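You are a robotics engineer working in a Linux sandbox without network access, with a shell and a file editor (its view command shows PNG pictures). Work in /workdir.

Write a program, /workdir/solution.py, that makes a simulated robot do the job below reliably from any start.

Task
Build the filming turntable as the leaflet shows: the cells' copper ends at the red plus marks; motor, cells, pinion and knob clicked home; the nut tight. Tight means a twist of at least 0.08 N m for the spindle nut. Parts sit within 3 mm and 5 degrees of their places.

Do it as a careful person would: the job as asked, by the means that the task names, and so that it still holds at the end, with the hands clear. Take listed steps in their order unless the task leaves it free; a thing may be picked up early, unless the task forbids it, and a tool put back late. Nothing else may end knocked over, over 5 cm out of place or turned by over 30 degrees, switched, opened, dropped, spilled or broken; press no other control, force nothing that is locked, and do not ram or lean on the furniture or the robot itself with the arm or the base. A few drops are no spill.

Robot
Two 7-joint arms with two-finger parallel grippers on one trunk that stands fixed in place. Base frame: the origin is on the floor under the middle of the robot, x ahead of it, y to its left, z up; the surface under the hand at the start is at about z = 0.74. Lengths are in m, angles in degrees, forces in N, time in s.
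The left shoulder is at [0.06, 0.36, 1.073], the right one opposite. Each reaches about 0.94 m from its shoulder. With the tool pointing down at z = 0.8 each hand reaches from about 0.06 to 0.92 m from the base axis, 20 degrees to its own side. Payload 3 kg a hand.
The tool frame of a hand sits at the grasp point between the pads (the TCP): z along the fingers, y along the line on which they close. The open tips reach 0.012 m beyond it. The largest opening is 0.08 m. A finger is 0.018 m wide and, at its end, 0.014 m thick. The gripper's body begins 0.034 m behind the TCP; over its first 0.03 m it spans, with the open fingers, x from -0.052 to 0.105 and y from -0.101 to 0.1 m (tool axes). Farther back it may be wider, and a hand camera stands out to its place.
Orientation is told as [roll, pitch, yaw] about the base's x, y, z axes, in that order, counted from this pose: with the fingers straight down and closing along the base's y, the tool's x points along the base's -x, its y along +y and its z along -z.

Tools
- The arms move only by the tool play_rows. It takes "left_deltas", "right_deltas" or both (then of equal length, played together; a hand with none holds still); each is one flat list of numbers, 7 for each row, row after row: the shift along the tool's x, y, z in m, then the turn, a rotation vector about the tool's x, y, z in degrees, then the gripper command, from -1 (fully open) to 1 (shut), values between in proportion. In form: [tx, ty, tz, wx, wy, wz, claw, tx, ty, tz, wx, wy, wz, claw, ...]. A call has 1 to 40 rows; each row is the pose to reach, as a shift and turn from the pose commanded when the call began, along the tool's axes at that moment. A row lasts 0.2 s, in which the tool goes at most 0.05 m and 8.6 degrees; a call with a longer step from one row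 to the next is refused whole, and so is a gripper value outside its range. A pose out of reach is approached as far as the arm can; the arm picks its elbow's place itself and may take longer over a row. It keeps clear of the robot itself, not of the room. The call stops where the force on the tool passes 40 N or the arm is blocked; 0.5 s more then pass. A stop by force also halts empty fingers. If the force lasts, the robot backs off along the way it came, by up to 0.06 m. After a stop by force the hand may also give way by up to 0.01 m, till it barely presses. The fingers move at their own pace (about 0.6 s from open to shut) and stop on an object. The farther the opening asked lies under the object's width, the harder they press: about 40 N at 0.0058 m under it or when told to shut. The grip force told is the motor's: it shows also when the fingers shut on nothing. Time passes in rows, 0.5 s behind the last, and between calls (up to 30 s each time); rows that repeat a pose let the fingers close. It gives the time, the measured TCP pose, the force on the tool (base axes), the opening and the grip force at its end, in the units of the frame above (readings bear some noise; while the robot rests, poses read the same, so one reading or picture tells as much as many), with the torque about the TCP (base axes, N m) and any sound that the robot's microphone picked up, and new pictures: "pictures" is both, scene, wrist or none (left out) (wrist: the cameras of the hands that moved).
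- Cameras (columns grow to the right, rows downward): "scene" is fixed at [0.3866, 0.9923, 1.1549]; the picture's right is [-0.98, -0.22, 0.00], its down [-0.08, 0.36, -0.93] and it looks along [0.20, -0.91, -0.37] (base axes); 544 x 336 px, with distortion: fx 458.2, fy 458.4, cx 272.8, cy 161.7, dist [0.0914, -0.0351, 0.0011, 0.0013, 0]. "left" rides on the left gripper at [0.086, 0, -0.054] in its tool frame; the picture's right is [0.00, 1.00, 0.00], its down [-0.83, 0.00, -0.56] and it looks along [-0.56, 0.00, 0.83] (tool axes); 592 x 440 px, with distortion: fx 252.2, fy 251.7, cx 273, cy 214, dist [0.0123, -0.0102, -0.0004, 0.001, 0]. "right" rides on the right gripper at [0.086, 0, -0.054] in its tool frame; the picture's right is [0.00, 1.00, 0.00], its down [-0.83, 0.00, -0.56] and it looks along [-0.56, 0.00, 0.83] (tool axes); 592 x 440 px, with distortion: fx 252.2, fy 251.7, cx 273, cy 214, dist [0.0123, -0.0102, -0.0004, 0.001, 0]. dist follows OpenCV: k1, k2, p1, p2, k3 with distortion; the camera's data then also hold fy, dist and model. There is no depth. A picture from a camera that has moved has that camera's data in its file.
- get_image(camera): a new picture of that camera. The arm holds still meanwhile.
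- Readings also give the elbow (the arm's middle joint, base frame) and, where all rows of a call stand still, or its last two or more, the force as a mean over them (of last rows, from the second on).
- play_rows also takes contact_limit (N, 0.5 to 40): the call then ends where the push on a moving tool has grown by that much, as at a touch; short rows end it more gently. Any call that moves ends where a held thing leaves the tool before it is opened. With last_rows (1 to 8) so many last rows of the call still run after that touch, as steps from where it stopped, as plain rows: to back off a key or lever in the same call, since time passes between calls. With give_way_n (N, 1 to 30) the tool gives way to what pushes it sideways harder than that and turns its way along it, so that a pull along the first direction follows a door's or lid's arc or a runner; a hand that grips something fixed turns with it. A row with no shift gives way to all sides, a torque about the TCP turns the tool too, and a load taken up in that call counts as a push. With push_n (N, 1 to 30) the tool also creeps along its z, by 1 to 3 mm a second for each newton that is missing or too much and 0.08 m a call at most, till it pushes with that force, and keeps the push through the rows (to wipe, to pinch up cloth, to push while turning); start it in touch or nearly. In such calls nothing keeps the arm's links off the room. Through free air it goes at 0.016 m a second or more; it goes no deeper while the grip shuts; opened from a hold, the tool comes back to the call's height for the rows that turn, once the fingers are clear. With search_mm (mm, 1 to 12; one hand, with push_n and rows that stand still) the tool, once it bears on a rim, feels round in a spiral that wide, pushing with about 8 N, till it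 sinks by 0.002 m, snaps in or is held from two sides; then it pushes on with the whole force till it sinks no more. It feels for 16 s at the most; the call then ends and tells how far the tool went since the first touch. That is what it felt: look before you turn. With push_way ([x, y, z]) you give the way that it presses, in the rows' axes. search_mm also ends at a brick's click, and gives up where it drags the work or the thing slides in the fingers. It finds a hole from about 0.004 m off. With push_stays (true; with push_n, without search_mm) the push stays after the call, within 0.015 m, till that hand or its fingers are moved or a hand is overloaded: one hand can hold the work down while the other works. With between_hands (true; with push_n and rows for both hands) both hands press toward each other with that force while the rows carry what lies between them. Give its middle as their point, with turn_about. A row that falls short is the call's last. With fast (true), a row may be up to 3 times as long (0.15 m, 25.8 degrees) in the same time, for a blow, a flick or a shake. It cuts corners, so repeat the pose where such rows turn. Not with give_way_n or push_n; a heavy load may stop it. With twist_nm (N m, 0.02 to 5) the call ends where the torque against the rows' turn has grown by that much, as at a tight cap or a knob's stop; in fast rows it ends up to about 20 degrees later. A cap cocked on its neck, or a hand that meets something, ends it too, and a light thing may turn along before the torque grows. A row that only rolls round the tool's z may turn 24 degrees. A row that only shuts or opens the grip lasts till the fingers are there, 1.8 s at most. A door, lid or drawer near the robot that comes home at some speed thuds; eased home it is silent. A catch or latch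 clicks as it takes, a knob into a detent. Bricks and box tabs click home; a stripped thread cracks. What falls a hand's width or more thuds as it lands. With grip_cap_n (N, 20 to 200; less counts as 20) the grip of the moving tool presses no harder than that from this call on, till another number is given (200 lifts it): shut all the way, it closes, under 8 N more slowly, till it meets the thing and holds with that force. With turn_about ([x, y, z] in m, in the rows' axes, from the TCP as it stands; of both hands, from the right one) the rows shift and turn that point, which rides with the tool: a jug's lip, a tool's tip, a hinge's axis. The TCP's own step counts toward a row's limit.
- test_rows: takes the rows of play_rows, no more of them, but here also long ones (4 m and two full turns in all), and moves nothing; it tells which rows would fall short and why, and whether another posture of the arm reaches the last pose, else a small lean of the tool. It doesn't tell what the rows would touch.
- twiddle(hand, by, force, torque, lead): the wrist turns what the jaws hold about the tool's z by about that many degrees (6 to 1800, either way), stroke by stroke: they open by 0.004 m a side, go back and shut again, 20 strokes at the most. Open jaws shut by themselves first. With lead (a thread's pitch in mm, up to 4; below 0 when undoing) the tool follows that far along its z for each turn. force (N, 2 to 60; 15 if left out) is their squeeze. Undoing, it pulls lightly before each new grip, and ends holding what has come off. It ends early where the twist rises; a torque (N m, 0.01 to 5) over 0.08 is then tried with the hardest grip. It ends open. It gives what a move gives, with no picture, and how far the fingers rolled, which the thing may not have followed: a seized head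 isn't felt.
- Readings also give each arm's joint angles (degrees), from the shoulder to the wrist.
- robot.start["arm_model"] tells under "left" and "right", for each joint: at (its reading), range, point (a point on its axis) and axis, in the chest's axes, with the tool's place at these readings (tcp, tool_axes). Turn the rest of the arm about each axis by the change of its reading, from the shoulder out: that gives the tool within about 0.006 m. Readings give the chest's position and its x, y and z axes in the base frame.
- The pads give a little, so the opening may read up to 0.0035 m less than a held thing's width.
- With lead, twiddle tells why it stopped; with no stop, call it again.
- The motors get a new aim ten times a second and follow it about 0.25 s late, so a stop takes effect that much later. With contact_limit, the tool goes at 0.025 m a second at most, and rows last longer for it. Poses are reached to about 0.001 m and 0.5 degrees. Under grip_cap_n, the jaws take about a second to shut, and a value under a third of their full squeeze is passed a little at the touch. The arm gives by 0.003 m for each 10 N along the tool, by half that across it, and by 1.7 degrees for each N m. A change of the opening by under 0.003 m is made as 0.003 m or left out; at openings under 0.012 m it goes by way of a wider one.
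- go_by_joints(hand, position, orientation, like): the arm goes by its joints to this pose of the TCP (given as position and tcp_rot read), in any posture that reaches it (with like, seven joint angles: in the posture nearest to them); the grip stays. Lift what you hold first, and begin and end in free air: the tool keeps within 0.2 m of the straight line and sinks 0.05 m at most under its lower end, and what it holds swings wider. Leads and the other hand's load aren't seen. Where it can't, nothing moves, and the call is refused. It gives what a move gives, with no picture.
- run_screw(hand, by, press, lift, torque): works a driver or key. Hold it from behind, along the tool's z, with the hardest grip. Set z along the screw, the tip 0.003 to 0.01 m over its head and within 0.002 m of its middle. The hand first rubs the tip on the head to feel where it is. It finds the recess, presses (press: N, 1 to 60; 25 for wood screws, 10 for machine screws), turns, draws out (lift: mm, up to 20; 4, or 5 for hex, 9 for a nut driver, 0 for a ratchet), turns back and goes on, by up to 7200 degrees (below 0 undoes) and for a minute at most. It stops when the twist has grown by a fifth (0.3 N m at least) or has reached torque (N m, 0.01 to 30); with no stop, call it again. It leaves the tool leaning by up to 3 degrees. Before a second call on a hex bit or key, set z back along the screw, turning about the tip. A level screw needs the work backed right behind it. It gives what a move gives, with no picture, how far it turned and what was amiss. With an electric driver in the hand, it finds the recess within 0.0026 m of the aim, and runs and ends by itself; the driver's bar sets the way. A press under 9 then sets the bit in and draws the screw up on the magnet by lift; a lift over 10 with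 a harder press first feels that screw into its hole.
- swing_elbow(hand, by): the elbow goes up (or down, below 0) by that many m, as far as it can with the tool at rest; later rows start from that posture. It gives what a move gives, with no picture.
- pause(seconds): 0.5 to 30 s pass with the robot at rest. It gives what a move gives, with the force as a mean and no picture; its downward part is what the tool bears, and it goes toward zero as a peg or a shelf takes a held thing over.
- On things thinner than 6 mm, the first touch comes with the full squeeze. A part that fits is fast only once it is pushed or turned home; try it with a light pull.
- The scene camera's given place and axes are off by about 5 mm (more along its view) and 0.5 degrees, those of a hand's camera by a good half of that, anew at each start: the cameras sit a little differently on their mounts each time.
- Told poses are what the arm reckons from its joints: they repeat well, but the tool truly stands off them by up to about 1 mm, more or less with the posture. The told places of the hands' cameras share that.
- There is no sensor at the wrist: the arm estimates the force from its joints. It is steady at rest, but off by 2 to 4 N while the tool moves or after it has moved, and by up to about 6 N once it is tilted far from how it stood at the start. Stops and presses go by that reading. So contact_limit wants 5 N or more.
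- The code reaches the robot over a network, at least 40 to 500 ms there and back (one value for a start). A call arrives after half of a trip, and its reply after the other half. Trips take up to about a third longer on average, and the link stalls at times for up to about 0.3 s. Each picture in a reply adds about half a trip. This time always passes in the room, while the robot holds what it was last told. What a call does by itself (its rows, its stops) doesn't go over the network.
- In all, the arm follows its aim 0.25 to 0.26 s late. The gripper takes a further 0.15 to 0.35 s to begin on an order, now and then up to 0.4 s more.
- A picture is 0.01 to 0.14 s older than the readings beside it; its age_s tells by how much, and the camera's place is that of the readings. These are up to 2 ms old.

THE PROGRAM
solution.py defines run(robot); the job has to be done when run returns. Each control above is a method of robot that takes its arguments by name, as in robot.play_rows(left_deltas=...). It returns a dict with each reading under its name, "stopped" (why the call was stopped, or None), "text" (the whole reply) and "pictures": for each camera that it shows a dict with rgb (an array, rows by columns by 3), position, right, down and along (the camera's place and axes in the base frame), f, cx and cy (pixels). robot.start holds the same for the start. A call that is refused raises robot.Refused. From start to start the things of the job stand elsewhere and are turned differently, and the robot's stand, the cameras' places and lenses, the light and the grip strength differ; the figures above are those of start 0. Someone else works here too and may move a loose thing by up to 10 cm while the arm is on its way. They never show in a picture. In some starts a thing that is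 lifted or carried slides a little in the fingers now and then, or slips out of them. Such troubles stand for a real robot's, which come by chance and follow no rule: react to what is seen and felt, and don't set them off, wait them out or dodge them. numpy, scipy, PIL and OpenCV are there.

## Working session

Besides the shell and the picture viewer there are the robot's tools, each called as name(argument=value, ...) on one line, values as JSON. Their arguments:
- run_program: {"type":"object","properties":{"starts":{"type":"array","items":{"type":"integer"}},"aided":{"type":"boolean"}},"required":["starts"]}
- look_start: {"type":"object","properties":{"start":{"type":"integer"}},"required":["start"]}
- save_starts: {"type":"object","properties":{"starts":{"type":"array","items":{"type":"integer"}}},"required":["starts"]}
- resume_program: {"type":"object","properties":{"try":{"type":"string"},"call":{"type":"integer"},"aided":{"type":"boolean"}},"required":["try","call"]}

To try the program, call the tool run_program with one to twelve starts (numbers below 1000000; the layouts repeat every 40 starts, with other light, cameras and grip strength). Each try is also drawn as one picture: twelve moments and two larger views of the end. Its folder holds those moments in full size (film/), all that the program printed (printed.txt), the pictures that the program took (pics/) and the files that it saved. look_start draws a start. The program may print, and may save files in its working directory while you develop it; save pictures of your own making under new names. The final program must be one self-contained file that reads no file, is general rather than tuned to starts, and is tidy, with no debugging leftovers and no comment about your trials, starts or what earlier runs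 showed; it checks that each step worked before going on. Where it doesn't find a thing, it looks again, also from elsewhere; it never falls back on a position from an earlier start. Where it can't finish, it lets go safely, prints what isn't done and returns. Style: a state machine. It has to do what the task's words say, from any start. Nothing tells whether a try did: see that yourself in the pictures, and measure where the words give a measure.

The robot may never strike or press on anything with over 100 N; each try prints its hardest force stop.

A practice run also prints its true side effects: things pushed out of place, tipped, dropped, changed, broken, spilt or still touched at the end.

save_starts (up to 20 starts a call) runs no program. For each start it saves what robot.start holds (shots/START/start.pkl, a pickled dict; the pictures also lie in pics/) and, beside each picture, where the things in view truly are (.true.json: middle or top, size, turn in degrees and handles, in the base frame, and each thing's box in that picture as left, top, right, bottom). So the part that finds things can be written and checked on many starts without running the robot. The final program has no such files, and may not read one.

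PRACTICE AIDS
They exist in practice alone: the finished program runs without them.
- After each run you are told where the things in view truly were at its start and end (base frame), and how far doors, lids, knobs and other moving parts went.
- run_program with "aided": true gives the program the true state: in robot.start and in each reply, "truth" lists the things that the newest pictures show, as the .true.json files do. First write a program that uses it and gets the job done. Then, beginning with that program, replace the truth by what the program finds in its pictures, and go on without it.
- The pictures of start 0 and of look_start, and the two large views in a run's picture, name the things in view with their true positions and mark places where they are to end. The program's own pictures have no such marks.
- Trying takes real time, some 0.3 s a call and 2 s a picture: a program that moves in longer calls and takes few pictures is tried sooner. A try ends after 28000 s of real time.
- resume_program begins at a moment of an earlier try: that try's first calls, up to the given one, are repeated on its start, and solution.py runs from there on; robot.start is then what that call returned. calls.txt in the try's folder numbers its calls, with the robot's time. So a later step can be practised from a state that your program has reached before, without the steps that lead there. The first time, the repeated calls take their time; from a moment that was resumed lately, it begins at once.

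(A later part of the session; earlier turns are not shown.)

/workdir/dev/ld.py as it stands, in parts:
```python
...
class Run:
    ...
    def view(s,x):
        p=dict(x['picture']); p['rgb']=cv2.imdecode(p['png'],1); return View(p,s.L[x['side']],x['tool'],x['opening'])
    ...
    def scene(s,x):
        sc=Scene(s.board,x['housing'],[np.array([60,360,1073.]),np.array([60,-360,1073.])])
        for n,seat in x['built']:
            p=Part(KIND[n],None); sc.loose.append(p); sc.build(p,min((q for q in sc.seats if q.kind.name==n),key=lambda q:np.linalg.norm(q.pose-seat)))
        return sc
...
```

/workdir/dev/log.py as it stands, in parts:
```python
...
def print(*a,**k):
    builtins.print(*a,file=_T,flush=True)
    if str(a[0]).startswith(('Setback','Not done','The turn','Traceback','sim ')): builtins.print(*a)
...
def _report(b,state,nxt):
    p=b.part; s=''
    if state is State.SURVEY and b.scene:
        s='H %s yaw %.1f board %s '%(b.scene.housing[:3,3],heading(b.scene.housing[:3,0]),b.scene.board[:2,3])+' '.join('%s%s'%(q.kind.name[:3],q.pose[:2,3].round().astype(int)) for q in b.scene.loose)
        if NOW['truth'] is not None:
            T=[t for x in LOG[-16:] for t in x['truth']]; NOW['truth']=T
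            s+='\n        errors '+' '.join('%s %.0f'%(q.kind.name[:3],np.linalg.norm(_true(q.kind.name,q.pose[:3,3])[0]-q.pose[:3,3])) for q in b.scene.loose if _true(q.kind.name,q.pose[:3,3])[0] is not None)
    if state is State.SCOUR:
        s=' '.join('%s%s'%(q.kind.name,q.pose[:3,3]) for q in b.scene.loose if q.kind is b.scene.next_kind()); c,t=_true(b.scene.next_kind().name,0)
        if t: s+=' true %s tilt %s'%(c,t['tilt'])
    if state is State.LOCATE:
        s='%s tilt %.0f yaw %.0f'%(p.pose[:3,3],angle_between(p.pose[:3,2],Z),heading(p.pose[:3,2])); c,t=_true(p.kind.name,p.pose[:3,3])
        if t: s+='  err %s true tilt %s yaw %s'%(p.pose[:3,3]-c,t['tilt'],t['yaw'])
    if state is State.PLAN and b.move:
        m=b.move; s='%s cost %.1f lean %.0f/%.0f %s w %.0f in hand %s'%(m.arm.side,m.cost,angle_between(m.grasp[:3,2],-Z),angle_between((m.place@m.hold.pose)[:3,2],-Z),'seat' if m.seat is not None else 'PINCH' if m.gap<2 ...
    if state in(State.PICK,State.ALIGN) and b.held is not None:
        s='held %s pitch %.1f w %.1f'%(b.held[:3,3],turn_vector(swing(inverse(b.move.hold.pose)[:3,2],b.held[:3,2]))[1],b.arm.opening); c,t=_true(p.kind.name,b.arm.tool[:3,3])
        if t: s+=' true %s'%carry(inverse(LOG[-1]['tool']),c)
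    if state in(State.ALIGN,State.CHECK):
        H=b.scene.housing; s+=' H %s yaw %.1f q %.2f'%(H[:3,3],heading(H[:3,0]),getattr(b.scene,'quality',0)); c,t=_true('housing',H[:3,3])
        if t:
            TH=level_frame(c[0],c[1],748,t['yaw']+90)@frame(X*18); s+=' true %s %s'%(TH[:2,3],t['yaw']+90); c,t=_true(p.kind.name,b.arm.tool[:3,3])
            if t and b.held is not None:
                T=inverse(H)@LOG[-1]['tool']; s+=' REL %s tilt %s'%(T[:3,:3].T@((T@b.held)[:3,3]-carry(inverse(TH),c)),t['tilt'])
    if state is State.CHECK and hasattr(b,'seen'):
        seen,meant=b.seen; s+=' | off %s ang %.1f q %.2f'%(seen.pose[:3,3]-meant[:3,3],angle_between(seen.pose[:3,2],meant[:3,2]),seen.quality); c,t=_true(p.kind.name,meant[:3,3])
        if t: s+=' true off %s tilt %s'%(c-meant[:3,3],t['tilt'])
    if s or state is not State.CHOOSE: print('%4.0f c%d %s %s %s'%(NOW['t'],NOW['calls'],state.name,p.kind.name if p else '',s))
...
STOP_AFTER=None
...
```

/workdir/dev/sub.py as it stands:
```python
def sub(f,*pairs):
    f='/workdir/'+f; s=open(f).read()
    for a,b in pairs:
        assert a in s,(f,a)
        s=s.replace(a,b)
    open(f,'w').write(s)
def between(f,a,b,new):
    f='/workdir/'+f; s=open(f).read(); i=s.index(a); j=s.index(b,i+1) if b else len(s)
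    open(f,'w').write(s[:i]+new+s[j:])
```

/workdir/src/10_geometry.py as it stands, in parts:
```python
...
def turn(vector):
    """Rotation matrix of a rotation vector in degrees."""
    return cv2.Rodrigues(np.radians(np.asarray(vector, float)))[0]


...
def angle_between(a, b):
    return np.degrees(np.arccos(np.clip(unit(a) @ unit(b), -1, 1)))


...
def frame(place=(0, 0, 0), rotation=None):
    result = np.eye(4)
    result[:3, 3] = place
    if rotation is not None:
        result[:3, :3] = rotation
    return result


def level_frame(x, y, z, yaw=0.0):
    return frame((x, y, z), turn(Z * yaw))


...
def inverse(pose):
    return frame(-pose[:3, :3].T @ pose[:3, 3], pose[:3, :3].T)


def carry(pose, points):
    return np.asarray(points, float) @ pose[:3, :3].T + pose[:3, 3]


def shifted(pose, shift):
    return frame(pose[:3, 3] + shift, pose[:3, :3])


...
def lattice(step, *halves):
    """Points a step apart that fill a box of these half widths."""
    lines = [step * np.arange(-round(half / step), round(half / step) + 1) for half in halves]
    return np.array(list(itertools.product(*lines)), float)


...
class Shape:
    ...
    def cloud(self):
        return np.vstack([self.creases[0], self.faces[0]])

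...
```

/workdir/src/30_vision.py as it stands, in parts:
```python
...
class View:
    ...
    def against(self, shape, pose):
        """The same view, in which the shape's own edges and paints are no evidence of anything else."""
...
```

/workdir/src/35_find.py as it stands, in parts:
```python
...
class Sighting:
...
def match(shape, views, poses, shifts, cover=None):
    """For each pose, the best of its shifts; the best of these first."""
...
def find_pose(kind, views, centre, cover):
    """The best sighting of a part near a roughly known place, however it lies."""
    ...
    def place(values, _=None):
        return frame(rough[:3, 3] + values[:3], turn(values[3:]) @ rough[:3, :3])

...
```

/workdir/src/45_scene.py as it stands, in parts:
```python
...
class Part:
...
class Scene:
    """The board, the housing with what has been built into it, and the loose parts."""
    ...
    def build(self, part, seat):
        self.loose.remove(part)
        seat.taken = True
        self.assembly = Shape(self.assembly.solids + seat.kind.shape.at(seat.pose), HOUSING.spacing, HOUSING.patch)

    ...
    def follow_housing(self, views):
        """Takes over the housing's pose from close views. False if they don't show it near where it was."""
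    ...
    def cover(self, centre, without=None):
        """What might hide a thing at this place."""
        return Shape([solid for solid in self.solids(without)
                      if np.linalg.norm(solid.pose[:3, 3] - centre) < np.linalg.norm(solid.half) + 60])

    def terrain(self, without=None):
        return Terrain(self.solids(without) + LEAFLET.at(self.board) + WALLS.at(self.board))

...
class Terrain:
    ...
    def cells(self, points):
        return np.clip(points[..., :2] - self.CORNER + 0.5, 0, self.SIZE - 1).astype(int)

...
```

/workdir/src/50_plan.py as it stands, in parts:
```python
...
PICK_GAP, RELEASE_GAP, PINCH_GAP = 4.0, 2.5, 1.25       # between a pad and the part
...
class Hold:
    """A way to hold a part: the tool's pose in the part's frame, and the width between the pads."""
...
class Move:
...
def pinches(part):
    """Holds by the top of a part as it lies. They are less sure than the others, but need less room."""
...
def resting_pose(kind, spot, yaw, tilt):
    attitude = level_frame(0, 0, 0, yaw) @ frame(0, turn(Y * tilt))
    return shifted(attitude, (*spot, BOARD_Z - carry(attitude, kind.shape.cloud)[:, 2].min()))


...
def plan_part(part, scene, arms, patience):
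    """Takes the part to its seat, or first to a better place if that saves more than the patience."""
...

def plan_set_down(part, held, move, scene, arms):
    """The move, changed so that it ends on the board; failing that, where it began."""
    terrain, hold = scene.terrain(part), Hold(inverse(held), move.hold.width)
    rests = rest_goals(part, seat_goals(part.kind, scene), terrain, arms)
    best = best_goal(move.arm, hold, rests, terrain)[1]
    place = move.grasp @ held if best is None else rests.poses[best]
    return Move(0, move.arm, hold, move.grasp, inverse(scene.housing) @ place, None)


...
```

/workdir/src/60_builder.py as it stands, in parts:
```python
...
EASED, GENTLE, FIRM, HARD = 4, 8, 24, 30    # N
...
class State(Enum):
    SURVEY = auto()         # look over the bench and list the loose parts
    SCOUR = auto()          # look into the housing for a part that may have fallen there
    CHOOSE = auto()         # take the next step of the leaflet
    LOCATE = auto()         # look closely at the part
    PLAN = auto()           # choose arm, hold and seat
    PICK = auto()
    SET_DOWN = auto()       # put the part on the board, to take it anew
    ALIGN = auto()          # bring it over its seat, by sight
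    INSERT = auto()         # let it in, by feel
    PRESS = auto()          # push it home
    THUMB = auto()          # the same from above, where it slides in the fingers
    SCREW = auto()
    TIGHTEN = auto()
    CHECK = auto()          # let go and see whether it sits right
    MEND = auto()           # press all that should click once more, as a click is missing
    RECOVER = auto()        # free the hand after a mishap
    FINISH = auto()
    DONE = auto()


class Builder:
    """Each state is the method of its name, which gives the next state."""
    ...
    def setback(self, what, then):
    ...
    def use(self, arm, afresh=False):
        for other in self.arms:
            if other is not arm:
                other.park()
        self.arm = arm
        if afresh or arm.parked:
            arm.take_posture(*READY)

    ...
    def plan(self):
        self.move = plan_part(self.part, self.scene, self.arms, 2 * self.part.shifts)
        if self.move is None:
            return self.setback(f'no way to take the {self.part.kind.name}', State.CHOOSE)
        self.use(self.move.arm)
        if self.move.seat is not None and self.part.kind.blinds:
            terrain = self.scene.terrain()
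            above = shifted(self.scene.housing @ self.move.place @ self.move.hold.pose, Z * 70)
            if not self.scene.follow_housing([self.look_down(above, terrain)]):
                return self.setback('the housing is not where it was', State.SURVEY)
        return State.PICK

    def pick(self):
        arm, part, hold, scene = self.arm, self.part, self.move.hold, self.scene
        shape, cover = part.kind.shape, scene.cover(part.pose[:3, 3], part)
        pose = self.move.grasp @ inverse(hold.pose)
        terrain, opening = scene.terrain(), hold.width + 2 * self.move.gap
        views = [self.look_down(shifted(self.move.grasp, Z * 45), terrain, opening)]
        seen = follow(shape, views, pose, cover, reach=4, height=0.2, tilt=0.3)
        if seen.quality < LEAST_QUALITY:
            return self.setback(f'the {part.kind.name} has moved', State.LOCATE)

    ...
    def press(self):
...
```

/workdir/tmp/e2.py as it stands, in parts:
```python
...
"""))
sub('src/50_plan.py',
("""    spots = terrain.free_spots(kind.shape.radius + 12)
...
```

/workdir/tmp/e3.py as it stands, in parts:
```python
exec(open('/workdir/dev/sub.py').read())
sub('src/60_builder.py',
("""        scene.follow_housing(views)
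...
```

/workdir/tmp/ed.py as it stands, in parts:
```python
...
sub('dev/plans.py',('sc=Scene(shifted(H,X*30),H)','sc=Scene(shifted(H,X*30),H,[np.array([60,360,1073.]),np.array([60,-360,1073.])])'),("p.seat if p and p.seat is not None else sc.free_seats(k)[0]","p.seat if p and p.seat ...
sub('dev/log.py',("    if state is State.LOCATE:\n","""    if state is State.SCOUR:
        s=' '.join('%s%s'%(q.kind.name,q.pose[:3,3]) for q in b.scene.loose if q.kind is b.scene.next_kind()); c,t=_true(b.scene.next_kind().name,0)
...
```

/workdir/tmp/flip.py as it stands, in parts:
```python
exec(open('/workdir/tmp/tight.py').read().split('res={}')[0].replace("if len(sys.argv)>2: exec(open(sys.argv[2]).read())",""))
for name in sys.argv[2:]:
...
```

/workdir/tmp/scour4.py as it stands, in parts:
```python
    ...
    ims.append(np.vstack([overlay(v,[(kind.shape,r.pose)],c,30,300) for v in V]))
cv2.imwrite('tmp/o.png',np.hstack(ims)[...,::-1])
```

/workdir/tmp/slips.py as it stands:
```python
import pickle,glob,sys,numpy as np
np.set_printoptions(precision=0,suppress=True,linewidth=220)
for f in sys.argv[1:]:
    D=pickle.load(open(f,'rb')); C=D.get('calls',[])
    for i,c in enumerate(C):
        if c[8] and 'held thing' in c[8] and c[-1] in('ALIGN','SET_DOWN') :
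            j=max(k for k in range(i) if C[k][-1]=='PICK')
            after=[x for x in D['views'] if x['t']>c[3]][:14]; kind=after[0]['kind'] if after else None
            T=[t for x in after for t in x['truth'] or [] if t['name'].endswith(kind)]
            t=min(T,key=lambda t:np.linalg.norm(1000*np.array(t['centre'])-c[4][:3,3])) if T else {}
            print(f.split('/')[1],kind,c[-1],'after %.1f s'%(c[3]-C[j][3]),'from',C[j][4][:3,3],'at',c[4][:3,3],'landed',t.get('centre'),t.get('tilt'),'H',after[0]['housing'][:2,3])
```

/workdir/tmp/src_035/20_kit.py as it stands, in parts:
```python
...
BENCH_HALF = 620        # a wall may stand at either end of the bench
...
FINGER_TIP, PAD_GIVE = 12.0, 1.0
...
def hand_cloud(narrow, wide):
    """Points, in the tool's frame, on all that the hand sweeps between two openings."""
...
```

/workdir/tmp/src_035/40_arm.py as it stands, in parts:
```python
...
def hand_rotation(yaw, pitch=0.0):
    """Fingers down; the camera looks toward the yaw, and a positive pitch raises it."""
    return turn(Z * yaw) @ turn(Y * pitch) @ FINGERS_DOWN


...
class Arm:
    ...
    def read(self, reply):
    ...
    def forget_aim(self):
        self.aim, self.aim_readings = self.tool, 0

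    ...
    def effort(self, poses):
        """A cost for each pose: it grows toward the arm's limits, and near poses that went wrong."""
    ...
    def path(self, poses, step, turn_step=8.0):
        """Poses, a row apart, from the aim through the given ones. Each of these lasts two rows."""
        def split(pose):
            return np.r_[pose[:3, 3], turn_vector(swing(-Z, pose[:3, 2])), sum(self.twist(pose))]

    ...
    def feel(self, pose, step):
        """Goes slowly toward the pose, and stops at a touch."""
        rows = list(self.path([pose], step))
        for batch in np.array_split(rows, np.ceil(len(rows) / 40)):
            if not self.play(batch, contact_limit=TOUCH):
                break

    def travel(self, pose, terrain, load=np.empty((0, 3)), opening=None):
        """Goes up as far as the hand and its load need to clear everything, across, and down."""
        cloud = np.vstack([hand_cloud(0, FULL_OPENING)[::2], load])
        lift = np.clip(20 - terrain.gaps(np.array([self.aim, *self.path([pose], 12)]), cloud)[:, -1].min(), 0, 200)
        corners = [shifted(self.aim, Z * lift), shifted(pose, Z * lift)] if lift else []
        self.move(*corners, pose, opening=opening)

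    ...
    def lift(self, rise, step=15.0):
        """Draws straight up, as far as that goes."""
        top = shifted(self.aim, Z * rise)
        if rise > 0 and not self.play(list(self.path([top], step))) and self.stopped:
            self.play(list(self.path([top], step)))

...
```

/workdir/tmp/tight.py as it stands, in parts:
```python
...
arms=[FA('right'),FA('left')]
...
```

```bash
cd /workdir && cat tmp/tight.py; python3 tmp/slips.py runs/02[789]_*/log.pkl runs/03[345]_*/log.pkl | cut -c1-170
```

```text
exec(open('/workdir/dev/ld.py').read())
if len(sys.argv)>2: exec(open(sys.argv[2]).read())
class FA(Arm):
    def __init__(s,side):
        s.side=side; s.sign=1 if side=='left' else -1; s.shoulder=np.array([60,360*s.sign,1073.]); s.wall=620; s.failures=[]; s.parked=False
arms=[FA('right'),FA('left')]
rng=np.random.default_rng(0); N=int(sys.argv[1])
def stage(kind,H):
    sc=Scene(level_frame(H[0,3]+30,H[1,3],748),H,[a.shoulder for a in arms])
    for seat in sc.seats:
        if seat.kind is kind and rng.random()<1/len(sc.free_seats(kind)): break
        p=Part(seat.kind,None); sc.loose.append(p); sc.build(p,seat)
    return sc
res={}
for kind in LEAFLET_ORDER[:7]:
    out=[]; t0=time.time()
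    for n in range(N):
        H=level_frame(rng.choice([625,675,725]),rng.uniform(-100,100),748); sc=stage(kind,H); T=sc.terrain()
        tilt=90 if kind.lies else rng.choice([0,180] if kind.name.endswith('gear') else [0,90,180])
        for _ in range(3000):
            xy=rng.uniform(-86,86,2)
            if np.linalg.norm(xy)>80: continue
            P=shifted(resting_pose(kind,H[:2,3]+xy,rng.uniform(0,360),tilt),Z*6)
            pts=carry(P,kind.shape.cloud); c=T.cells(pts)
            if (pts[:,2]-T.heights[c[:,0],c[:,1]]).min()>-0.5: break
        else: continue
        if kind.reversible and P[2,2]<-0.5: P=axis_frame(P[:3,3],Z)
        part=Part(kind,P); sc.loose.append(part); m=plan_part(part,sc,arms,0)
        out.append((tilt,None if m is None else round(m.cost),xy.round()))
    print(kind.name,'no way %d of %d'%(sum(o[1] is None for o in out),len(out)),'%.1fs each'%((time.time()-t0)/N),[(int(o[0]),*o[2].astype(int).tolist()) for o in out if o[1] is None],"costs",[o[1] for o in out if o[1] is not None],flush=True)
027_start71 cell ALIGN after 3.9 s from [646. 263. 765.] at [639. 169. 836.] landed [0.631, 0.114, 0.785] 9 H [675.  94.]
028_start56 knob ALIGN after 4.5 s from [ 525. -322.  763.] at [579.   3. 826.] landed [0.587, 0.046, 0.817] 0 H [624.  44.]
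028_start77 roller SET_DOWN after 7.4 s from [874. -54. 763.] at [ 620. -121.  782.] landed [0.62, -0.121, 0.756] 0 H [725.  47.]
029_start57 cell SET_DOWN after 2.6 s from [600. 212. 761.] at [599. 202. 794.] landed [0.599, 0.211, 0.755] 63 H [674.  -5.]
029_start69 small gear ALIGN after 3.7 s from [ 528. -106.  760.] at [618.  20. 846.] landed [0.627, 0.03, 0.823] 1 H [674.  95.]
029_start69 roller SET_DOWN after 3.4 s from [828.  12. 763.] at [798.  10. 821.] landed [0.797, 0.017, 0.756] 157 H [675.  96.]
033_start101 platter ALIGN after 3.6 s from [658. 344. 773.] at [650. 179. 832.] landed [0.653, 0.244, 0.766] 7 H [625.  -7.]
033_start101 nut ALIGN after 4.2 s from [ 676. -263.  762.] at [650. -49. 853.] landed [0.623, -0.006, 0.827] 0 H [624.  -6.]
034_start102 motor ALIGN after 4.5 s from [ 580. -170.  769.] at [660. -50. 845.] landed [0.679, -0.052, 0.768] 90 H [676.  -5.]
034_start103 pinion ALIGN after 3.5 s from [ 670. -155.  768.] at [690. -61. 848.] landed [0.688, -0.082, 0.758] 0 H [676.  -6.]
035_start108 roller ALIGN after 11.7 s from [736. 175. 761.] at [734.  10. 801.] landed [0.713, 0.001, 0.762] 180 H [674.  45.]
```

```bash
cd /workdir && cat > tmp/gmap.py <<'EOF'
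import sys; sys.argv=['x','1']
exec(open('/workdir/tmp/tight.py').read().split('res={}')[0])
H=level_frame(675,0,748)
def stage_at(kind,k=0):
    sc=Scene(level_frame(H[0,3]+30,H[1,3],748),H,[a.shoulder for a in arms])
    for seat in sc.seats:
        if seat.kind is kind:
            if k==0: break
            k-=1
        p=Part(seat.kind,None); sc.loose.append(p); sc.build(p,seat)
    return sc
def valid_map(T,pts,heights,margin):
    # pts relative to xy offset grid (2 mm): returns bool grid where cloud is clear
    k=T.cells(pts[None]+G[:,None]); return (pts[None,:,2]-heights[k[...,0],k[...,1]]).min(axis=1)>margin
G=lattice(3,84,84,0); G=G[np.linalg.norm(G,axis=1)<82]
@lru_cache(None)
def tipc(w,gap):
    c=hand_cloud(w,w+2*gap); return c[c[:,2]>-20]
ims=[]
for name,k,tilt in [('cell',1,90),('pinion',0,0),('pinion',0,90),('small gear',0,0),('roller',1,90),('knob',0,0)]:
    kind=KIND[name]; sc=stage_at(kind,k); T=sc.terrain(); fits=np.zeros(len(G)); good=np.zeros(len(G)); t0=time.time()
    for yaw in range(0,180,30) if tilt else (0,):
        P=shifted(resting_pose(kind,H[:2,3],yaw,tilt),Z*6)
        f=valid_map(T,carry(P,kind.shape.cloud[::2]),T.heights,-0.5); g=np.zeros(len(G),bool); seen=set()
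        for hold in pinches(Part(kind,P)):
            tool=P@hold.pose
            if tool[1,1]<0: continue
            pts=carry(tool,tipc(hold.width,PINCH_GAP)); todo=np.flatnonzero(f&~g)
            if not len(todo): break
            low=pts[pts[:,2]<748+38][::3]
            c=T.cells(low[None]+G[todo,None]); todo=todo[(low[None,:,2]-T.widened[c[...,0],c[...,1],0]).min(axis=1)>0.7]
            c=T.cells(pts[None]+G[todo,None]); g[todo]=(pts[None,:,2]-T.widened[c[...,0],c[...,1],0]).min(axis=1)>0.7
        fits+=f; good+=g
    c=T.cells(H[:3,3]); h=T.heights[c[0]-95:c[0]+95,c[1]-95:c[1]+95]
    im=cv2.resize(np.dstack([np.uint8(np.clip(255-(h-754)*5,0,255))]*3),None,fx=3,fy=3,interpolation=0)
    for p,f,g in zip(G,fits,good):
        if f: cv2.circle(im,(int((p[1]+95)*3),int((p[0]+95)*3)),3,(0,int(200*g/f),int(255*(1-g/f))),-1)
    cv2.putText(im,'%s %d: %.0f%%'%(name,tilt,100*good.sum()/fits.sum()),(5,20),0,.7,(0,0,0),2); ims.append(im); print(name,time.time()-t0,flush=True)
cv2.imwrite('tmp/o.png',np.vstack([np.hstack(ims[:3]),np.hstack(ims[3:])]))
EOF
OMP_NUM_THREADS=1 python3 tmp/gmap.py
```

```text
cell 3.8245930671691895
pinion 5.551671981811523
pinion 13.309563636779785
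small gear 0.9992356300354004
roller 16.953480005264282
knob 2.039142608642578
```

View /workdir/tmp/o.png

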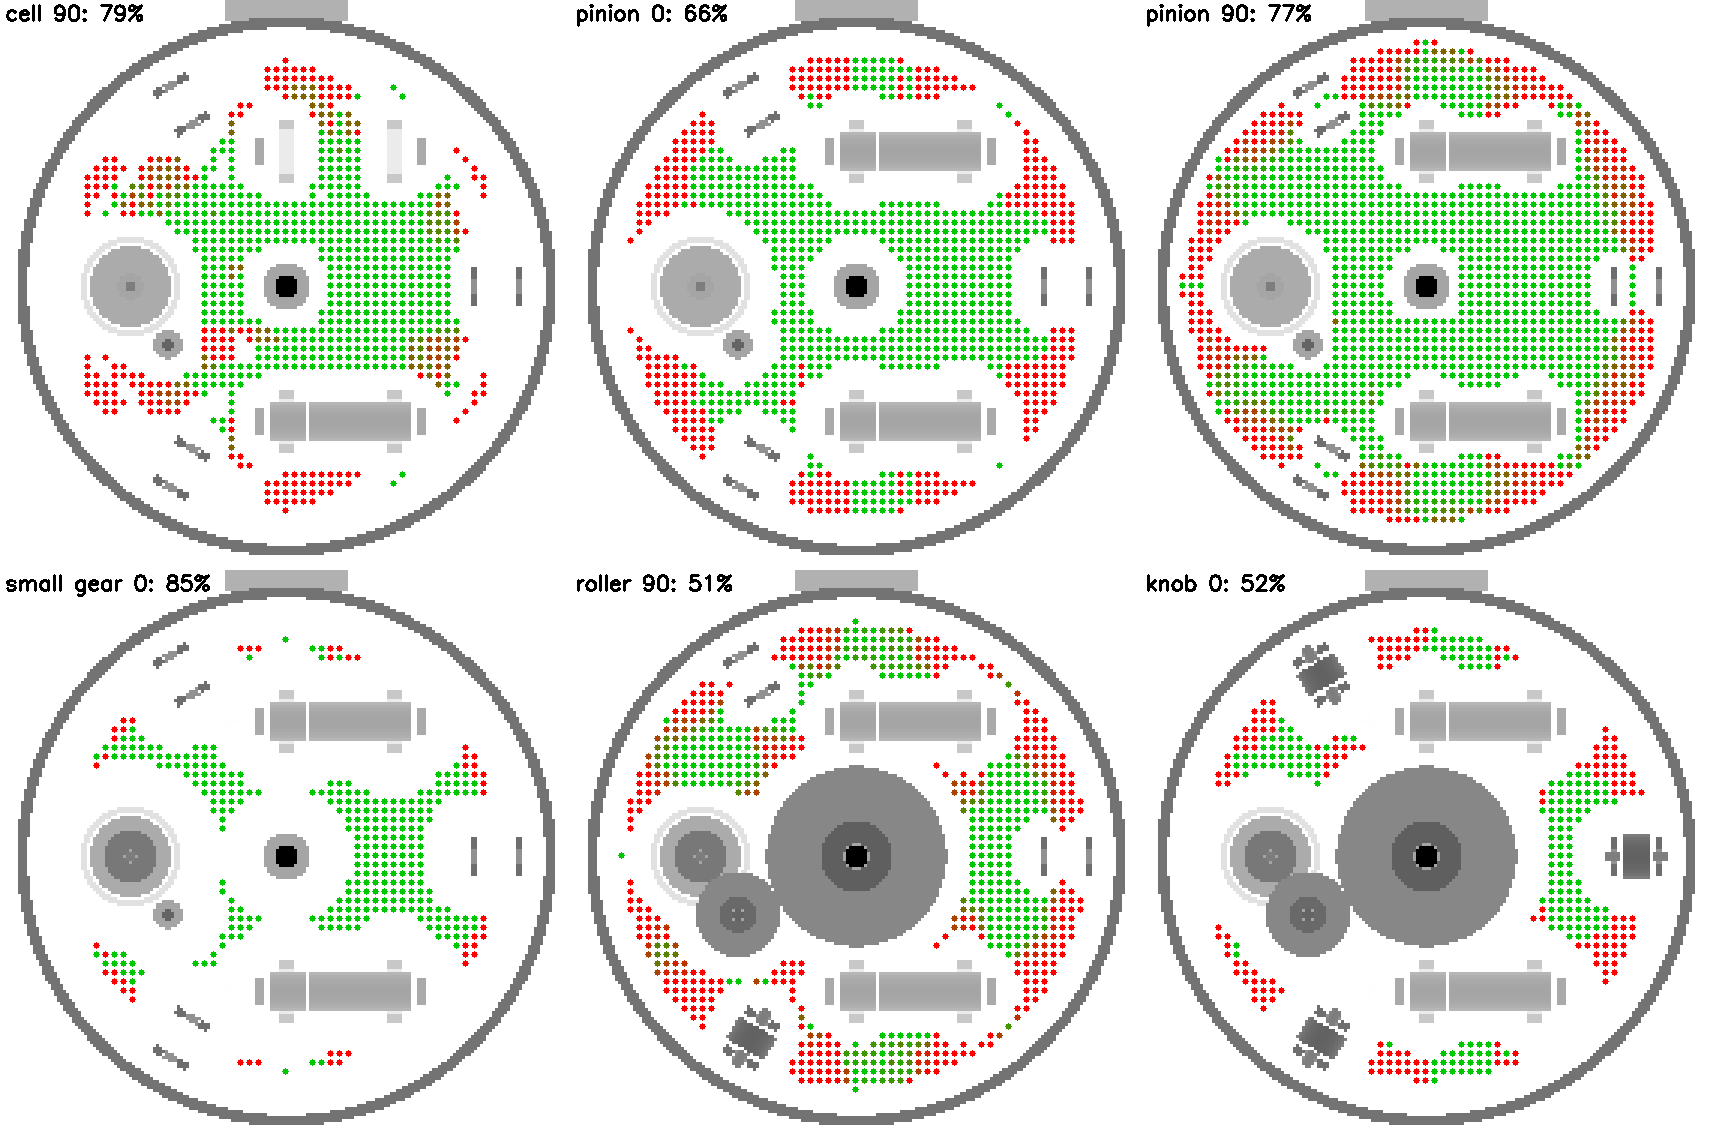

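```bash
cd /workdir && cat > tmp/e4.py <<'EOF'
exec(open('/workdir/dev/sub.py').read())
sub('src/50_plan.py',
("def plan_set_down(",'''def touches(part):
    """The tool's poses in which the ends of the shut fingers rest on the top of a part, and what each costs."""
    cloud = carry(part.pose, part.kind.shape.cloud)
    top = cloud[cloud[:, 2] > cloud[:, 2].max() - 1.5].mean(axis=0)
    for yaw, pitch, roll in itertools.product(range(0, 360, 10), (0, -12, 12, -24, 24), (0, -12, 12)):
        rotation = hand_rotation(yaw, pitch) @ turn(X * roll)
        points = (cloud - top) @ rotation
        for x, y, _ in lattice(3, 9, 12, 0):
            under = points[(np.abs(points[:, 0] - x) < 9) & (np.abs(points[:, 1] - y) < 14), 2]
            if len(under) and abs(under.min()) < 2.5:
                yield (frame(top + rotation @ (x, y, under.min() - FINGER_TIP), rotation),
                       np.hypot(x / 6, y / 10) + np.hypot(pitch, roll) / 12)


def plan_drag(part, scene, arms):
    """Draws a part that can't be gripped along the floor, to where the most holds have room. None if it can't."""
    terrain, cloud = scene.terrain(part), carry(part.pose, part.kind.shape.cloud)
    shifts, shares = lattice(3, 30, 30, 0), np.linspace(0, 1, 7)
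    cells = terrain.cells(cloud[::3] + shares[:, None, None, None] * shifts[:, None])
    blocked = np.mean(terrain.heights[cells[..., 0], cells[..., 1]] > cloud[::3, 2] + 2, axis=2)
    blocked = blocked.max(axis=0) - blocked[0]
    shifts = shifts[(blocked < 0.04) & (np.linalg.norm(shifts, axis=1) > 4)]
    room, options = np.zeros(len(shifts)), list(pinches(part))
    for hold in options[::len(options) // 250 + 1]:
        tools = np.array([shifted(part.pose @ hold.pose, shift) for shift in shifts]).reshape(-1, 4, 4)
        hand = hand_cloud(hold.width, hold.width + 2 * PINCH_GAP)
        room += np.isfinite(terrain.crowding(tools, hand[hand[:, 2] > -30]) + np.min([a.effort(tools) for a in arms], 0))
    poses, costs = map(np.array, zip(*touches(part)))
    costs = costs + np.array([arm.effort(poses) + 0.5 * arm.parked for arm in arms])
    hand = hand_cloud(-6, 0)
    fit = np.flatnonzero(np.isfinite(costs.min(axis=0)))
    fit = fit[np.isfinite(terrain.crowding(poses[fit], hand[hand[:, 2] > -30][::2]))]
    best = None
    worth = 3 * np.log1p(room) - np.linalg.norm(shifts, axis=1) / 10
    for k in np.argsort(-worth)[:12] if len(fit) else ():
        if room[k]:
            crowding = np.max([terrain.crowding(np.array([shifted(pose, share * shifts[k]) for pose in poses[fit]]), hand)
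                               for share in shares[::2]], axis=0)
            totals = costs[:, fit] + crowding - worth[k]
            side, index = np.unravel_index(totals.argmin(), totals.shape)
            if totals.min() < (best.cost if best else np.inf):
                best = Move(totals.min(), arms[side], Hold(inverse(part.pose) @ poses[fit[index]], 0), poses[fit[index]],
                            inverse(scene.housing) @ shifted(part.pose, shifts[k]), None)
    return best


def plan_set_down('''))
EOF
python3 tmp/e4.py
cat > tmp/drag.py <<'EOF'
import sys; sys.argv=['x','1']
exec(open('/workdir/tmp/tight.py').read().split('res={}')[0])
for d,step in [('034_start103',44),('035_start108',110),('035_start105',130),('035_start109',40),('034_start93',47),('033_start83',99),('033_start86',41),('033_start76',122)]:
    R=Run('runs/'+d); g=[x for x in R.v if x['step']==step]; x=g[-1]; sc=R.scene(x); kind=KIND[x['kind']]
    V=[R.view(x) for x in g]; c=x['part'][:3,3]; sc.follow_housing(V); W=[v.against(sc.assembly,sc.housing) for v in V]
    p=Part(kind,find_pose(kind,W,c,sc.cover(c)).pose); sc.loose.append(p); t0=time.time(); m0=plan_part(p,sc,arms,0); t1=time.time(); m=plan_drag(p,sc,arms)
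    print(d,kind.name,carry(inverse(sc.housing),p.pose[:3,3]),p.pose[:3,2],'plan',m0 and round(m0.cost),'%.0fs'%(t1-t0),'drag',m and (round(m.cost,1),m.arm.side,m.place[:3,3],'lean %.0f'%angle_between(m.grasp[:3,2],-Z),carry(inverse(m.grasp),p.pose[:3,3])),'%.0fs'%(time.time()-t1),flush=True)
EOF
OMP_NUM_THREADS=1 python3 tmp/drag.py
```

```text
034_start103 pinion [ 14.58 -74.56  11.13] [ 0.35 -0.06  0.93] plan None 4s drag None 4s
035_start108 roller [ 39.92 -44.23  13.38] [-0.98  0.21  0.  ] plan None 7s drag (np.float64(3.2), 'right', array([ 45.92, -41.23,  13.39]), 'lean 0', array([ -6., -12.,  20.])) 9s
035_start105 roller [-23.54  61.88  13.49] [-0.63  0.78  0.  ] plan None 9s drag (np.float64(-4.2), 'left', array([-2.47, 50.02, 13.49]), 'lean 0', array([ 3., -0., 20.])) 109s
035_start109 cell [-36.7  -65.63  12.81] [ 0.87 -0.49 -0.  ] plan None 7s drag (np.float64(-2.1), 'left', array([-40.02, -38.66,  12.81]), 'lean 0', array([ 7.56, -7.72, 19.1 ])) 45s
034_start93 cell [ 13.32 -16.32  12.78] [-0.99 -0.13  0.  ] plan None 7s drag (np.float64(-6.9), 'left', array([ -4.58, -19.86,  12.73]), 'lean 12', array([ 1.54,  2.01, 19.1 ])) 46s
033_start83 roller [-39.02 -30.93  13.77] [-0.95 -0.31  0.  ] plan None 9s drag (np.float64(-3.3), 'left', array([-33.02, -33.93,  13.76]), 'lean 0', array([ 3.,  6., 20.])) 76s
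033_start86 pinion [21.86  8.11 14.43] [-0.97  0.25  0.01] plan 29 3s drag (np.float64(-9.6), 'right', array([ 6.71, 29.  , 14.43]), 'lean 0', array([ 0.06,  0.06, 21.04])) 113s
033_start76 knob [-68.3    0.12  13.75] [ 0.   -0.02 -1.  ] plan 61 7s drag (np.float64(-3.9), 'left', array([-65.32,   3.15,  13.75]), 'lean 0', array([ 0.03,  0.64, 20.2 ])) 61s
```

```bash
cd /workdir && cat > dev/resume.py <<'EOF'
# usage: resume.py RUN CALL [kind to stop after] -> tmp/h.py, a harness that restores what the program knew at that call
import sys,re; A=sys.argv[1:]
exec(open('/workdir/dev/ld.py').read())
out={}
for spec in A:
    d,call=spec.split(':'); call=int(call)
    R=Run('runs/'+d); t=[int(l.split()[0]) for l in open('runs/%s/trace.txt'%d) if re.match(r' *\d+ c%d '%call,l)][0]
    x=[x for x in R.v if x['t']<=t+0.5][-1]
    key=round(float(R.v[0]['picture']['f']),1),R.v[0]['side']
    out=dict(lens={s:(l.error.tolist(),l.white.tolist()) for s,l in R.L.items()},board=R.board.tolist(),housing=x['housing'].tolist(),built=[(n,p.tolist()) for n,p in x['built']])
open('tmp/h.py','w').write('''
KNOWN=%r
class _R:
    def __init__(s,r):
        s.r=r; s.start=dict(r.start); s.start.setdefault('chest position',[0,0,1.0731])
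        s.start.setdefault('arm_model',{k:{'point':[[0.06,0.36*g,0]]} for k,g in(('left',1),('right',-1))})
    def __getattr__(s,n): return getattr(s.r,n)
_init=Builder.__init__
def _restored(self,robot):
    global STOP_AFTER
    _init(self,_R(robot)); K=KNOWN
    self.scene=sc=Scene(np.array(K['board']),np.array(K['housing']),[a.shoulder for a in self.arms])
    for a in self.arms:
        a.lens.error,a.lens.white=map(np.array,K['lens'][a.side]); a.lens.known=True; a.wall=a.sign*sc.board[1,3]+BENCH_HALF; a.forget_aim()
    for n,pose in K['built']:
        seat=min((q for q in sc.seats if q.kind.name==n),key=lambda q:np.linalg.norm(q.pose-np.array(pose))); p=Part(seat.kind,None); sc.loose.append(p); sc.build(p,seat)
    self.arm=min(self.arms,key=lambda a:a.tool[2,3]); STOP_AFTER='stop'; self.n0=len(K['built'])
Builder.__init__=_restored
_choose=Builder.choose
def _stop(self):
    return State.FINISH if sum(s.taken for s in self.scene.seats)>self.n0 else _choose(self)
Builder.choose=_stop
'''%out)
EOF
grep -n "no way" -B3 runs/034_start103/trace.txt | head -12 | cut -c1-200; sed -n 208,218p runs/034_start103/calls.txt | cut -c1-160
for r in 035_start108 035_start105 035_start109 034_start93; do grep -m1 "no way" -B1 -A1 runs/$r/trace.txt | cut -c1-160; done
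```

```text
57- 333 c205 SURVEY pinion H [676.6  -6.4 748.2] yaw -4.0 board [704.8  -4.1] pla[716 371] pli[ 737 -149] lar[ 777 -301] sma[ 506 -215] rol[825  74] rol[680 121] rol[803 -37] pin[687 -82] nut[ 849 -26
58-        errors pla 4 pli 1 lar 1 sma 1 rol 2 rol 1 rol 1 pin 2 nut 1 kno 5
59- 348 c212 LOCATE pinion [688.  -82.3 759. ] tilt 0 yaw 0  err [-0.  -0.3  1. ] true tilt 0 yaw -85.0
60:Setback: no way to take the pinion
61- 348 c212 PLAN pinion 
62- 364 c218 LOCATE pinion [686.2 -82.1 759. ] tilt 20 yaw -9  err [-1.8 -0.1  1. ] true tilt 0 yaw -85.0
63:Setback: no way to take the pinion
64- 364 c218 PLAN pinion 
65- 379 c224 LOCATE pinion [687.9 -81.7 759. ] tilt 0 yaw 0  err [-0.1  0.3  1. ] true tilt 0 yaw -85.0
66:Setback: no way to take the pinion
67- 379 c224 PLAN pinion 
68- 394 c230 LOCATE pinion [687.7 -82.3 758.6] tilt 0 yaw 0  err [-0.3 -0.3  0.6] true tilt 0 yaw -85.0
208 343.2 s play_rows
209 343.3 s get_image
210 347.1 s play_rows
211 348.3 s swing_elbow
212 348.4 s get_image
213 355.7 s play_rows
214 355.8 s get_image
215 359.5 s play_rows
216 363.1 s play_rows
217 364.2 s swing_elbow
218 364.3 s get_image
 886 c495 LOCATE roller [712.    0.5 761.5] tilt 90 yaw 168  err [-1.  -0.5 -0.5] true tilt 180 yaw -11.0
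Setback: no way to take the roller
 886 c495 PLAN roller 
 519 c275 LOCATE small gear [644.5  25.2 760.1] tilt 178 yaw 170  err [-0.5 -0.8  0.1] true tilt 180 yaw 92.0
Setback: no way to take the small gear
 519 c275 PLAN small gear 
 247 c134 LOCATE cell [636.9  27.  761.6] tilt 90 yaw -30  err [-0.1 -2.   0.6] true tilt 38 yaw -30.0
Setback: no way to take the cell
 247 c134 PLAN cell 
 272 c160 LOCATE cell [639.7  78.7 760.9] tilt 90 yaw -175  err [ 0.7  1.7 -0.1] true tilt 11 yaw -174.0
Setback: no way to take the cell
 272 c160 PLAN cell 
```

```bash
cd /workdir && cat > tmp/e5.py <<'EOF'
exec(open('/workdir/dev/sub.py').read())
between('src/50_plan.py','def touches(','def plan_set_down(','''def touches(part):
    """The tool's poses in which the ends of the shut fingers rest on the top of a part, and what each costs."""
    cloud = carry(part.pose, part.kind.shape.cloud)
    top = cloud[cloud[:, 2] > cloud[:, 2].max() - 1.5].mean(axis=0)
    for yaw, pitch, roll in itertools.product(range(0, 360, 10), (0, -12, 12, -24, 24), (0, -12, 12)):
        rotation = hand_rotation(yaw, pitch) @ turn(X * roll)
        points = (cloud - top) @ rotation
        for x, y, _ in lattice(3, 6, 9, 0):
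            under = points[(np.abs(points[:, 0] - x) < 9) & (np.abs(points[:, 1] - y) < 14), 2].min()
            if under > -2.5:
                yield (frame(top + rotation @ (x, y, under - FINGER_TIP), rotation),
                       np.hypot(x / 5, y / 8) + np.hypot(pitch, roll) / 12)


def drags(part, terrain, arms):
    """The best few shifts of a part along the floor, and what each costs: the more holds have room then, the less."""
    cloud, shifts = carry(part.pose, part.kind.shape.cloud[::3]), lattice(3, 30, 30, 0)
    cells = terrain.cells(cloud + np.linspace(0, 1, 7)[:, None, None, None] * shifts[:, None])
    blocked = np.mean(terrain.heights[cells[..., 0], cells[..., 1]] > cloud[:, 2] + 2, axis=2)
    shifts = shifts[blocked.max(axis=0) < blocked[0] + 0.04]
    slides, room = np.array([frame(shift) for shift in shifts]), np.zeros(len(shifts))
    options = list(pinches(part))
    for hold in options[::len(options) // 300 + 1]:
        tool, hand = part.pose @ hold.pose, hand_cloud(hold.width, hold.width + 2 * PINCH_GAP)
        if min(arm.effort(tool[None]) for arm in arms) < np.inf:
            room += 1 / terrain.crowding(slides, carry(tool, hand[hand[:, 2] > -20])).clip(2)
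    lengths = np.linalg.norm(shifts, axis=1)
    costs = np.where((room > 0) & (lengths > 4), lengths / 10 - 2 * np.log(room + 0.1), np.inf)
    return [(shifts[k], costs[k]) for k in np.argsort(costs)[:12] if costs[k] < np.inf]


def plan_drag(part, scene, arms):
    """Draws a part that can't be gripped by its top to a better place. None if even that can't be done."""
    terrain, hand, moves = scene.terrain(part), hand_cloud(0, 0), []
    poses, costs = map(np.array, zip(*touches(part)))
    costs += terrain.crowding(poses, hand[hand[:, 2] > -20])
    for arm, (shift, cost) in itertools.product(arms, drags(part, terrain, arms)):
        totals = costs + arm.effort(poses) + 0.5 * arm.parked + cost
        best = np.argsort(totals)[:80]
        totals = totals[best] + np.max([terrain.crowding(frame(share * shift) @ poses[best], hand)
                                        for share in np.linspace(0, 1, 5)], axis=0)
        touch = poses[best[totals.argmin()]]
        moves += [Move(totals.min(), arm, Hold(inverse(part.pose) @ touch, 0), touch,
                       inverse(scene.housing) @ shifted(part.pose, shift), None)] * int(totals.min() < np.inf)
    return min(moves, key=lambda move: move.cost, default=None)


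''')
sub('src/60_builder.py',
("""    PICK = auto()
""","""    DRAG = auto()           # draw it out of a corner where it can't be gripped
    PICK = auto()
"""),
("""        if self.move is None:
            return self.setback(f'no way to take the {self.part.kind.name}', State.CHOOSE)
""","""        if self.move is None:
            return self.setback(f'no way to take the {self.part.kind.name}', State.DRAG)
"""),
("    def pick(self):\n",'''    def drag(self):
        part, scene = self.part, self.scene
        move = plan_drag(part, scene, self.arms)
        if move is None:
            return State.CHOOSE
        self.use(move.arm)
        arm, end = move.arm, scene.housing @ move.place
        arm.travel(shifted(move.grasp, Z * 25), scene.terrain(), opening=0)
        arm.feel(shifted(move.grasp, -3 * Z), step=2)
        if arm.tool[2, 3] < move.grasp[2, 3] + 3:
            arm.press(GENTLE, list(arm.path([shifted(arm.aim, (end - part.pose)[:3, 3])], 2)))
            part.pose = end
        else:
            arm.failures.append(move.grasp)
        arm.lift(45)
        return State.LOCATE

    def pick(self):
'''))
sub('dev/log.py',("    if state is State.PLAN and b.move:","    if state is State.DRAG: s='to %s at %s'%(carry(inverse(b.scene.housing),p.pose[:3,3]),carry(inverse(b.scene.housing),b.arm.tool[:3,3]))\n    if state is State.PLAN and b.move:"))
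EOF
python3 tmp/e5.py; sed -i "s/\[('034_start103',44),/[('034_start103',41),('034_start103',44),/" tmp/drag.py; python3 - <<'EOF'
exec(open('/workdir/dev/vis.py').read())
c=hand_cloud(0,0); t=c[c[:,2]>11.9]; print(len(c),len(t),np.unique(t[:,1].round(1)))
EOF
OMP_NUM_THREADS=1 python3 tmp/drag.py
```

```text
2587 98 [-14.5 -13.  -12.7 -10.2 -10.1  -9.1  -8.4  -7.4  -7.3  -7.2  -5.4  -4.8  -4.5  -4.4  -4.3  -3.    3.    4.4   4.8   5.4   7.2   7.4   8.4   9.1  10.2  12.7  13.   14.5]
034_start103 pinion [ 16.05 -74.79  10.82] [0. 0. 1.] plan None 5s drag None 3s
034_start103 pinion [ 14.58 -74.56  11.13] [ 0.35 -0.06  0.93] plan None 4s drag None 5s
035_start108 roller [ 39.92 -44.23  13.38] [-0.98  0.21  0.  ] plan None 8s drag None 6s
035_start105 roller [-23.54  61.88  13.49] [-0.63  0.78  0.  ] plan None 10s drag (np.float64(7.3), 'left', array([-5.47, 50.  , 13.48]), 'lean 0', array([ 3., -0., 20.])) 6s
035_start109 cell [-36.7  -65.63  12.81] [ 0.87 -0.49 -0.  ] plan None 8s drag (np.float64(2.2), 'left', array([-40.02, -38.66,  12.81]), 'lean 0', array([ 7.56, -7.72, 19.1 ])) 4s
034_start93 cell [ 13.32 -16.32  12.78] [-0.99 -0.13  0.  ] plan None 7s drag (np.float64(-0.6), 'left', array([ -4.58, -19.86,  12.73]), 'lean 12', array([ 1.54,  2.01, 19.1 ])) 4s
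033_start83 roller [-39.02 -30.93  13.77] [-0.95 -0.31  0.  ] plan None 8s drag (np.float64(1.5), 'left', array([-36.02, -36.93,  13.78]), 'lean 0', array([-3., -0., 20.])) 4s
033_start86 pinion [21.86  8.11 14.43] [-0.97  0.25  0.01] plan 29 2s drag (np.float64(-3.2), 'right', array([21.9 ,  2.11, 14.43]), 'lean 12', array([-1.66,  0.02, 21.69])) 5s
033_start76 knob [-68.3    0.12  13.75] [ 0.   -0.02 -1.  ] plan 61 5s drag (np.float64(2.7), 'left', array([-65.32,   3.15,  13.75]), 'lean 0', array([ 0.03,  0.64, 20.2 ])) 3s
```

```bash
cd /workdir && cat > tmp/drag2.py <<'EOF'
import sys; sys.argv=['x','1']
exec(open('/workdir/tmp/tight.py').read().split('res={}')[0])
for d,step in [('034_start103',41),('035_start108',110)]:
    R=Run('runs/'+d); g=[x for x in R.v if x['step']==step]; x=g[-1]; sc=R.scene(x); kind=KIND[x['kind']]
    V=[R.view(x) for x in g]; c=x['part'][:3,3]; sc.follow_housing(V); W=[v.against(sc.assembly,sc.housing) for v in V]
    p=Part(kind,find_pose(kind,W,c,sc.cover(c)).pose); sc.loose.append(p); T=sc.terrain(p)
    D=drags(p,T,arms); print(d,[(s[:2].tolist(),round(c,1)) for s,c in D])
    hand=hand_cloud(0,0); poses,costs=map(np.array,zip(*touches(p))); cr=T.crowding(poses,hand[hand[:,2]>-20]); print(len(poses),np.isfinite(cr).sum(),[np.isfinite(cr+a.effort(poses)).sum() for a in arms])
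    k=np.isfinite(cr); cr2=T.crowding(poses[k],hand); print(np.isfinite(cr2).sum())
    for s,c in D: print(s,[int(np.isfinite(T.crowding(frame(sh*s)@poses[k],hand)+cr2).sum()) for sh in (.25,.5,.75,1)])
EOF
OMP_NUM_THREADS=1 python3 tmp/drag2.py
```

```text
034_start103 [([18.0, 30.0], np.float64(1.2)), ([21.0, 30.0], np.float64(2.4)), ([24.0, 30.0], np.float64(2.9)), ([21.0, 27.0], np.float64(4.4)), ([24.0, 27.0], np.float64(4.6)), ([27.0, 30.0], np.float64(5.1)), ([18.0, 27.0], np.float64(5.2)), ([24.0, 21.0], np.float64(6.0))]
7376 16 [np.int64(16), np.int64(6)]
15
[18. 30.  0.] [0, 0, 0, 0]
[21. 30.  0.] [0, 2, 0, 0]
[24. 30.  0.] [0, 4, 0, 0]
[21. 27.  0.] [0, 4, 0, 0]
[24. 27.  0.] [2, 6, 0, 0]
[27. 30.  0.] [0, 5, 0, 0]
[18. 27.  0.] [0, 0, 0, 0]
[24. 21.  0.] [6, 13, 2, 0]
035_start108 [([12.0, 12.0], np.float64(0.8)), ([15.0, 12.0], np.float64(1.0)), ([6.0, 15.0], np.float64(1.4)), ([15.0, 9.0], np.float64(1.4)), ([15.0, 15.0], np.float64(1.7)), ([0.0, 9.0], np.float64(2.8)), ([9.0, 18.0], np.float64(2.8)), ([15.0, -12.0], np.float64(2.9)), ([6.0, 12.0], np.float64(3.2)), ([0.0, 6.0], np.float64(3.4)), ([3.0, 6.0], np.float64(3.5)), ([18.0, 15.0], np.float64(3.6))]
18900 106 [np.int64(88), np.int64(82)]
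101
[12. 12.  0.] [31, 0, 0, 0]
[15. 12.  0.] [31, 0, 0, 0]
[ 6. 15.  0.] [14, 0, 0, 0]
[15.  9.  0.] [26, 0, 0, 0]
[15. 15.  0.] [12, 0, 0, 0]
[0. 9. 0.] [30, 8, 0, 0]
[ 9. 18.  0.] [13, 0, 0, 0]
[ 15. -12.   0.] [16, 0, 0, 0]
[ 6. 12.  0.] [32, 0, 0, 0]
[0. 6. 0.] [59, 14, 8, 0]
[3. 6. 0.] [63, 32, 13, 0]
[18. 15.  0.] [8, 0, 0, 0]
```

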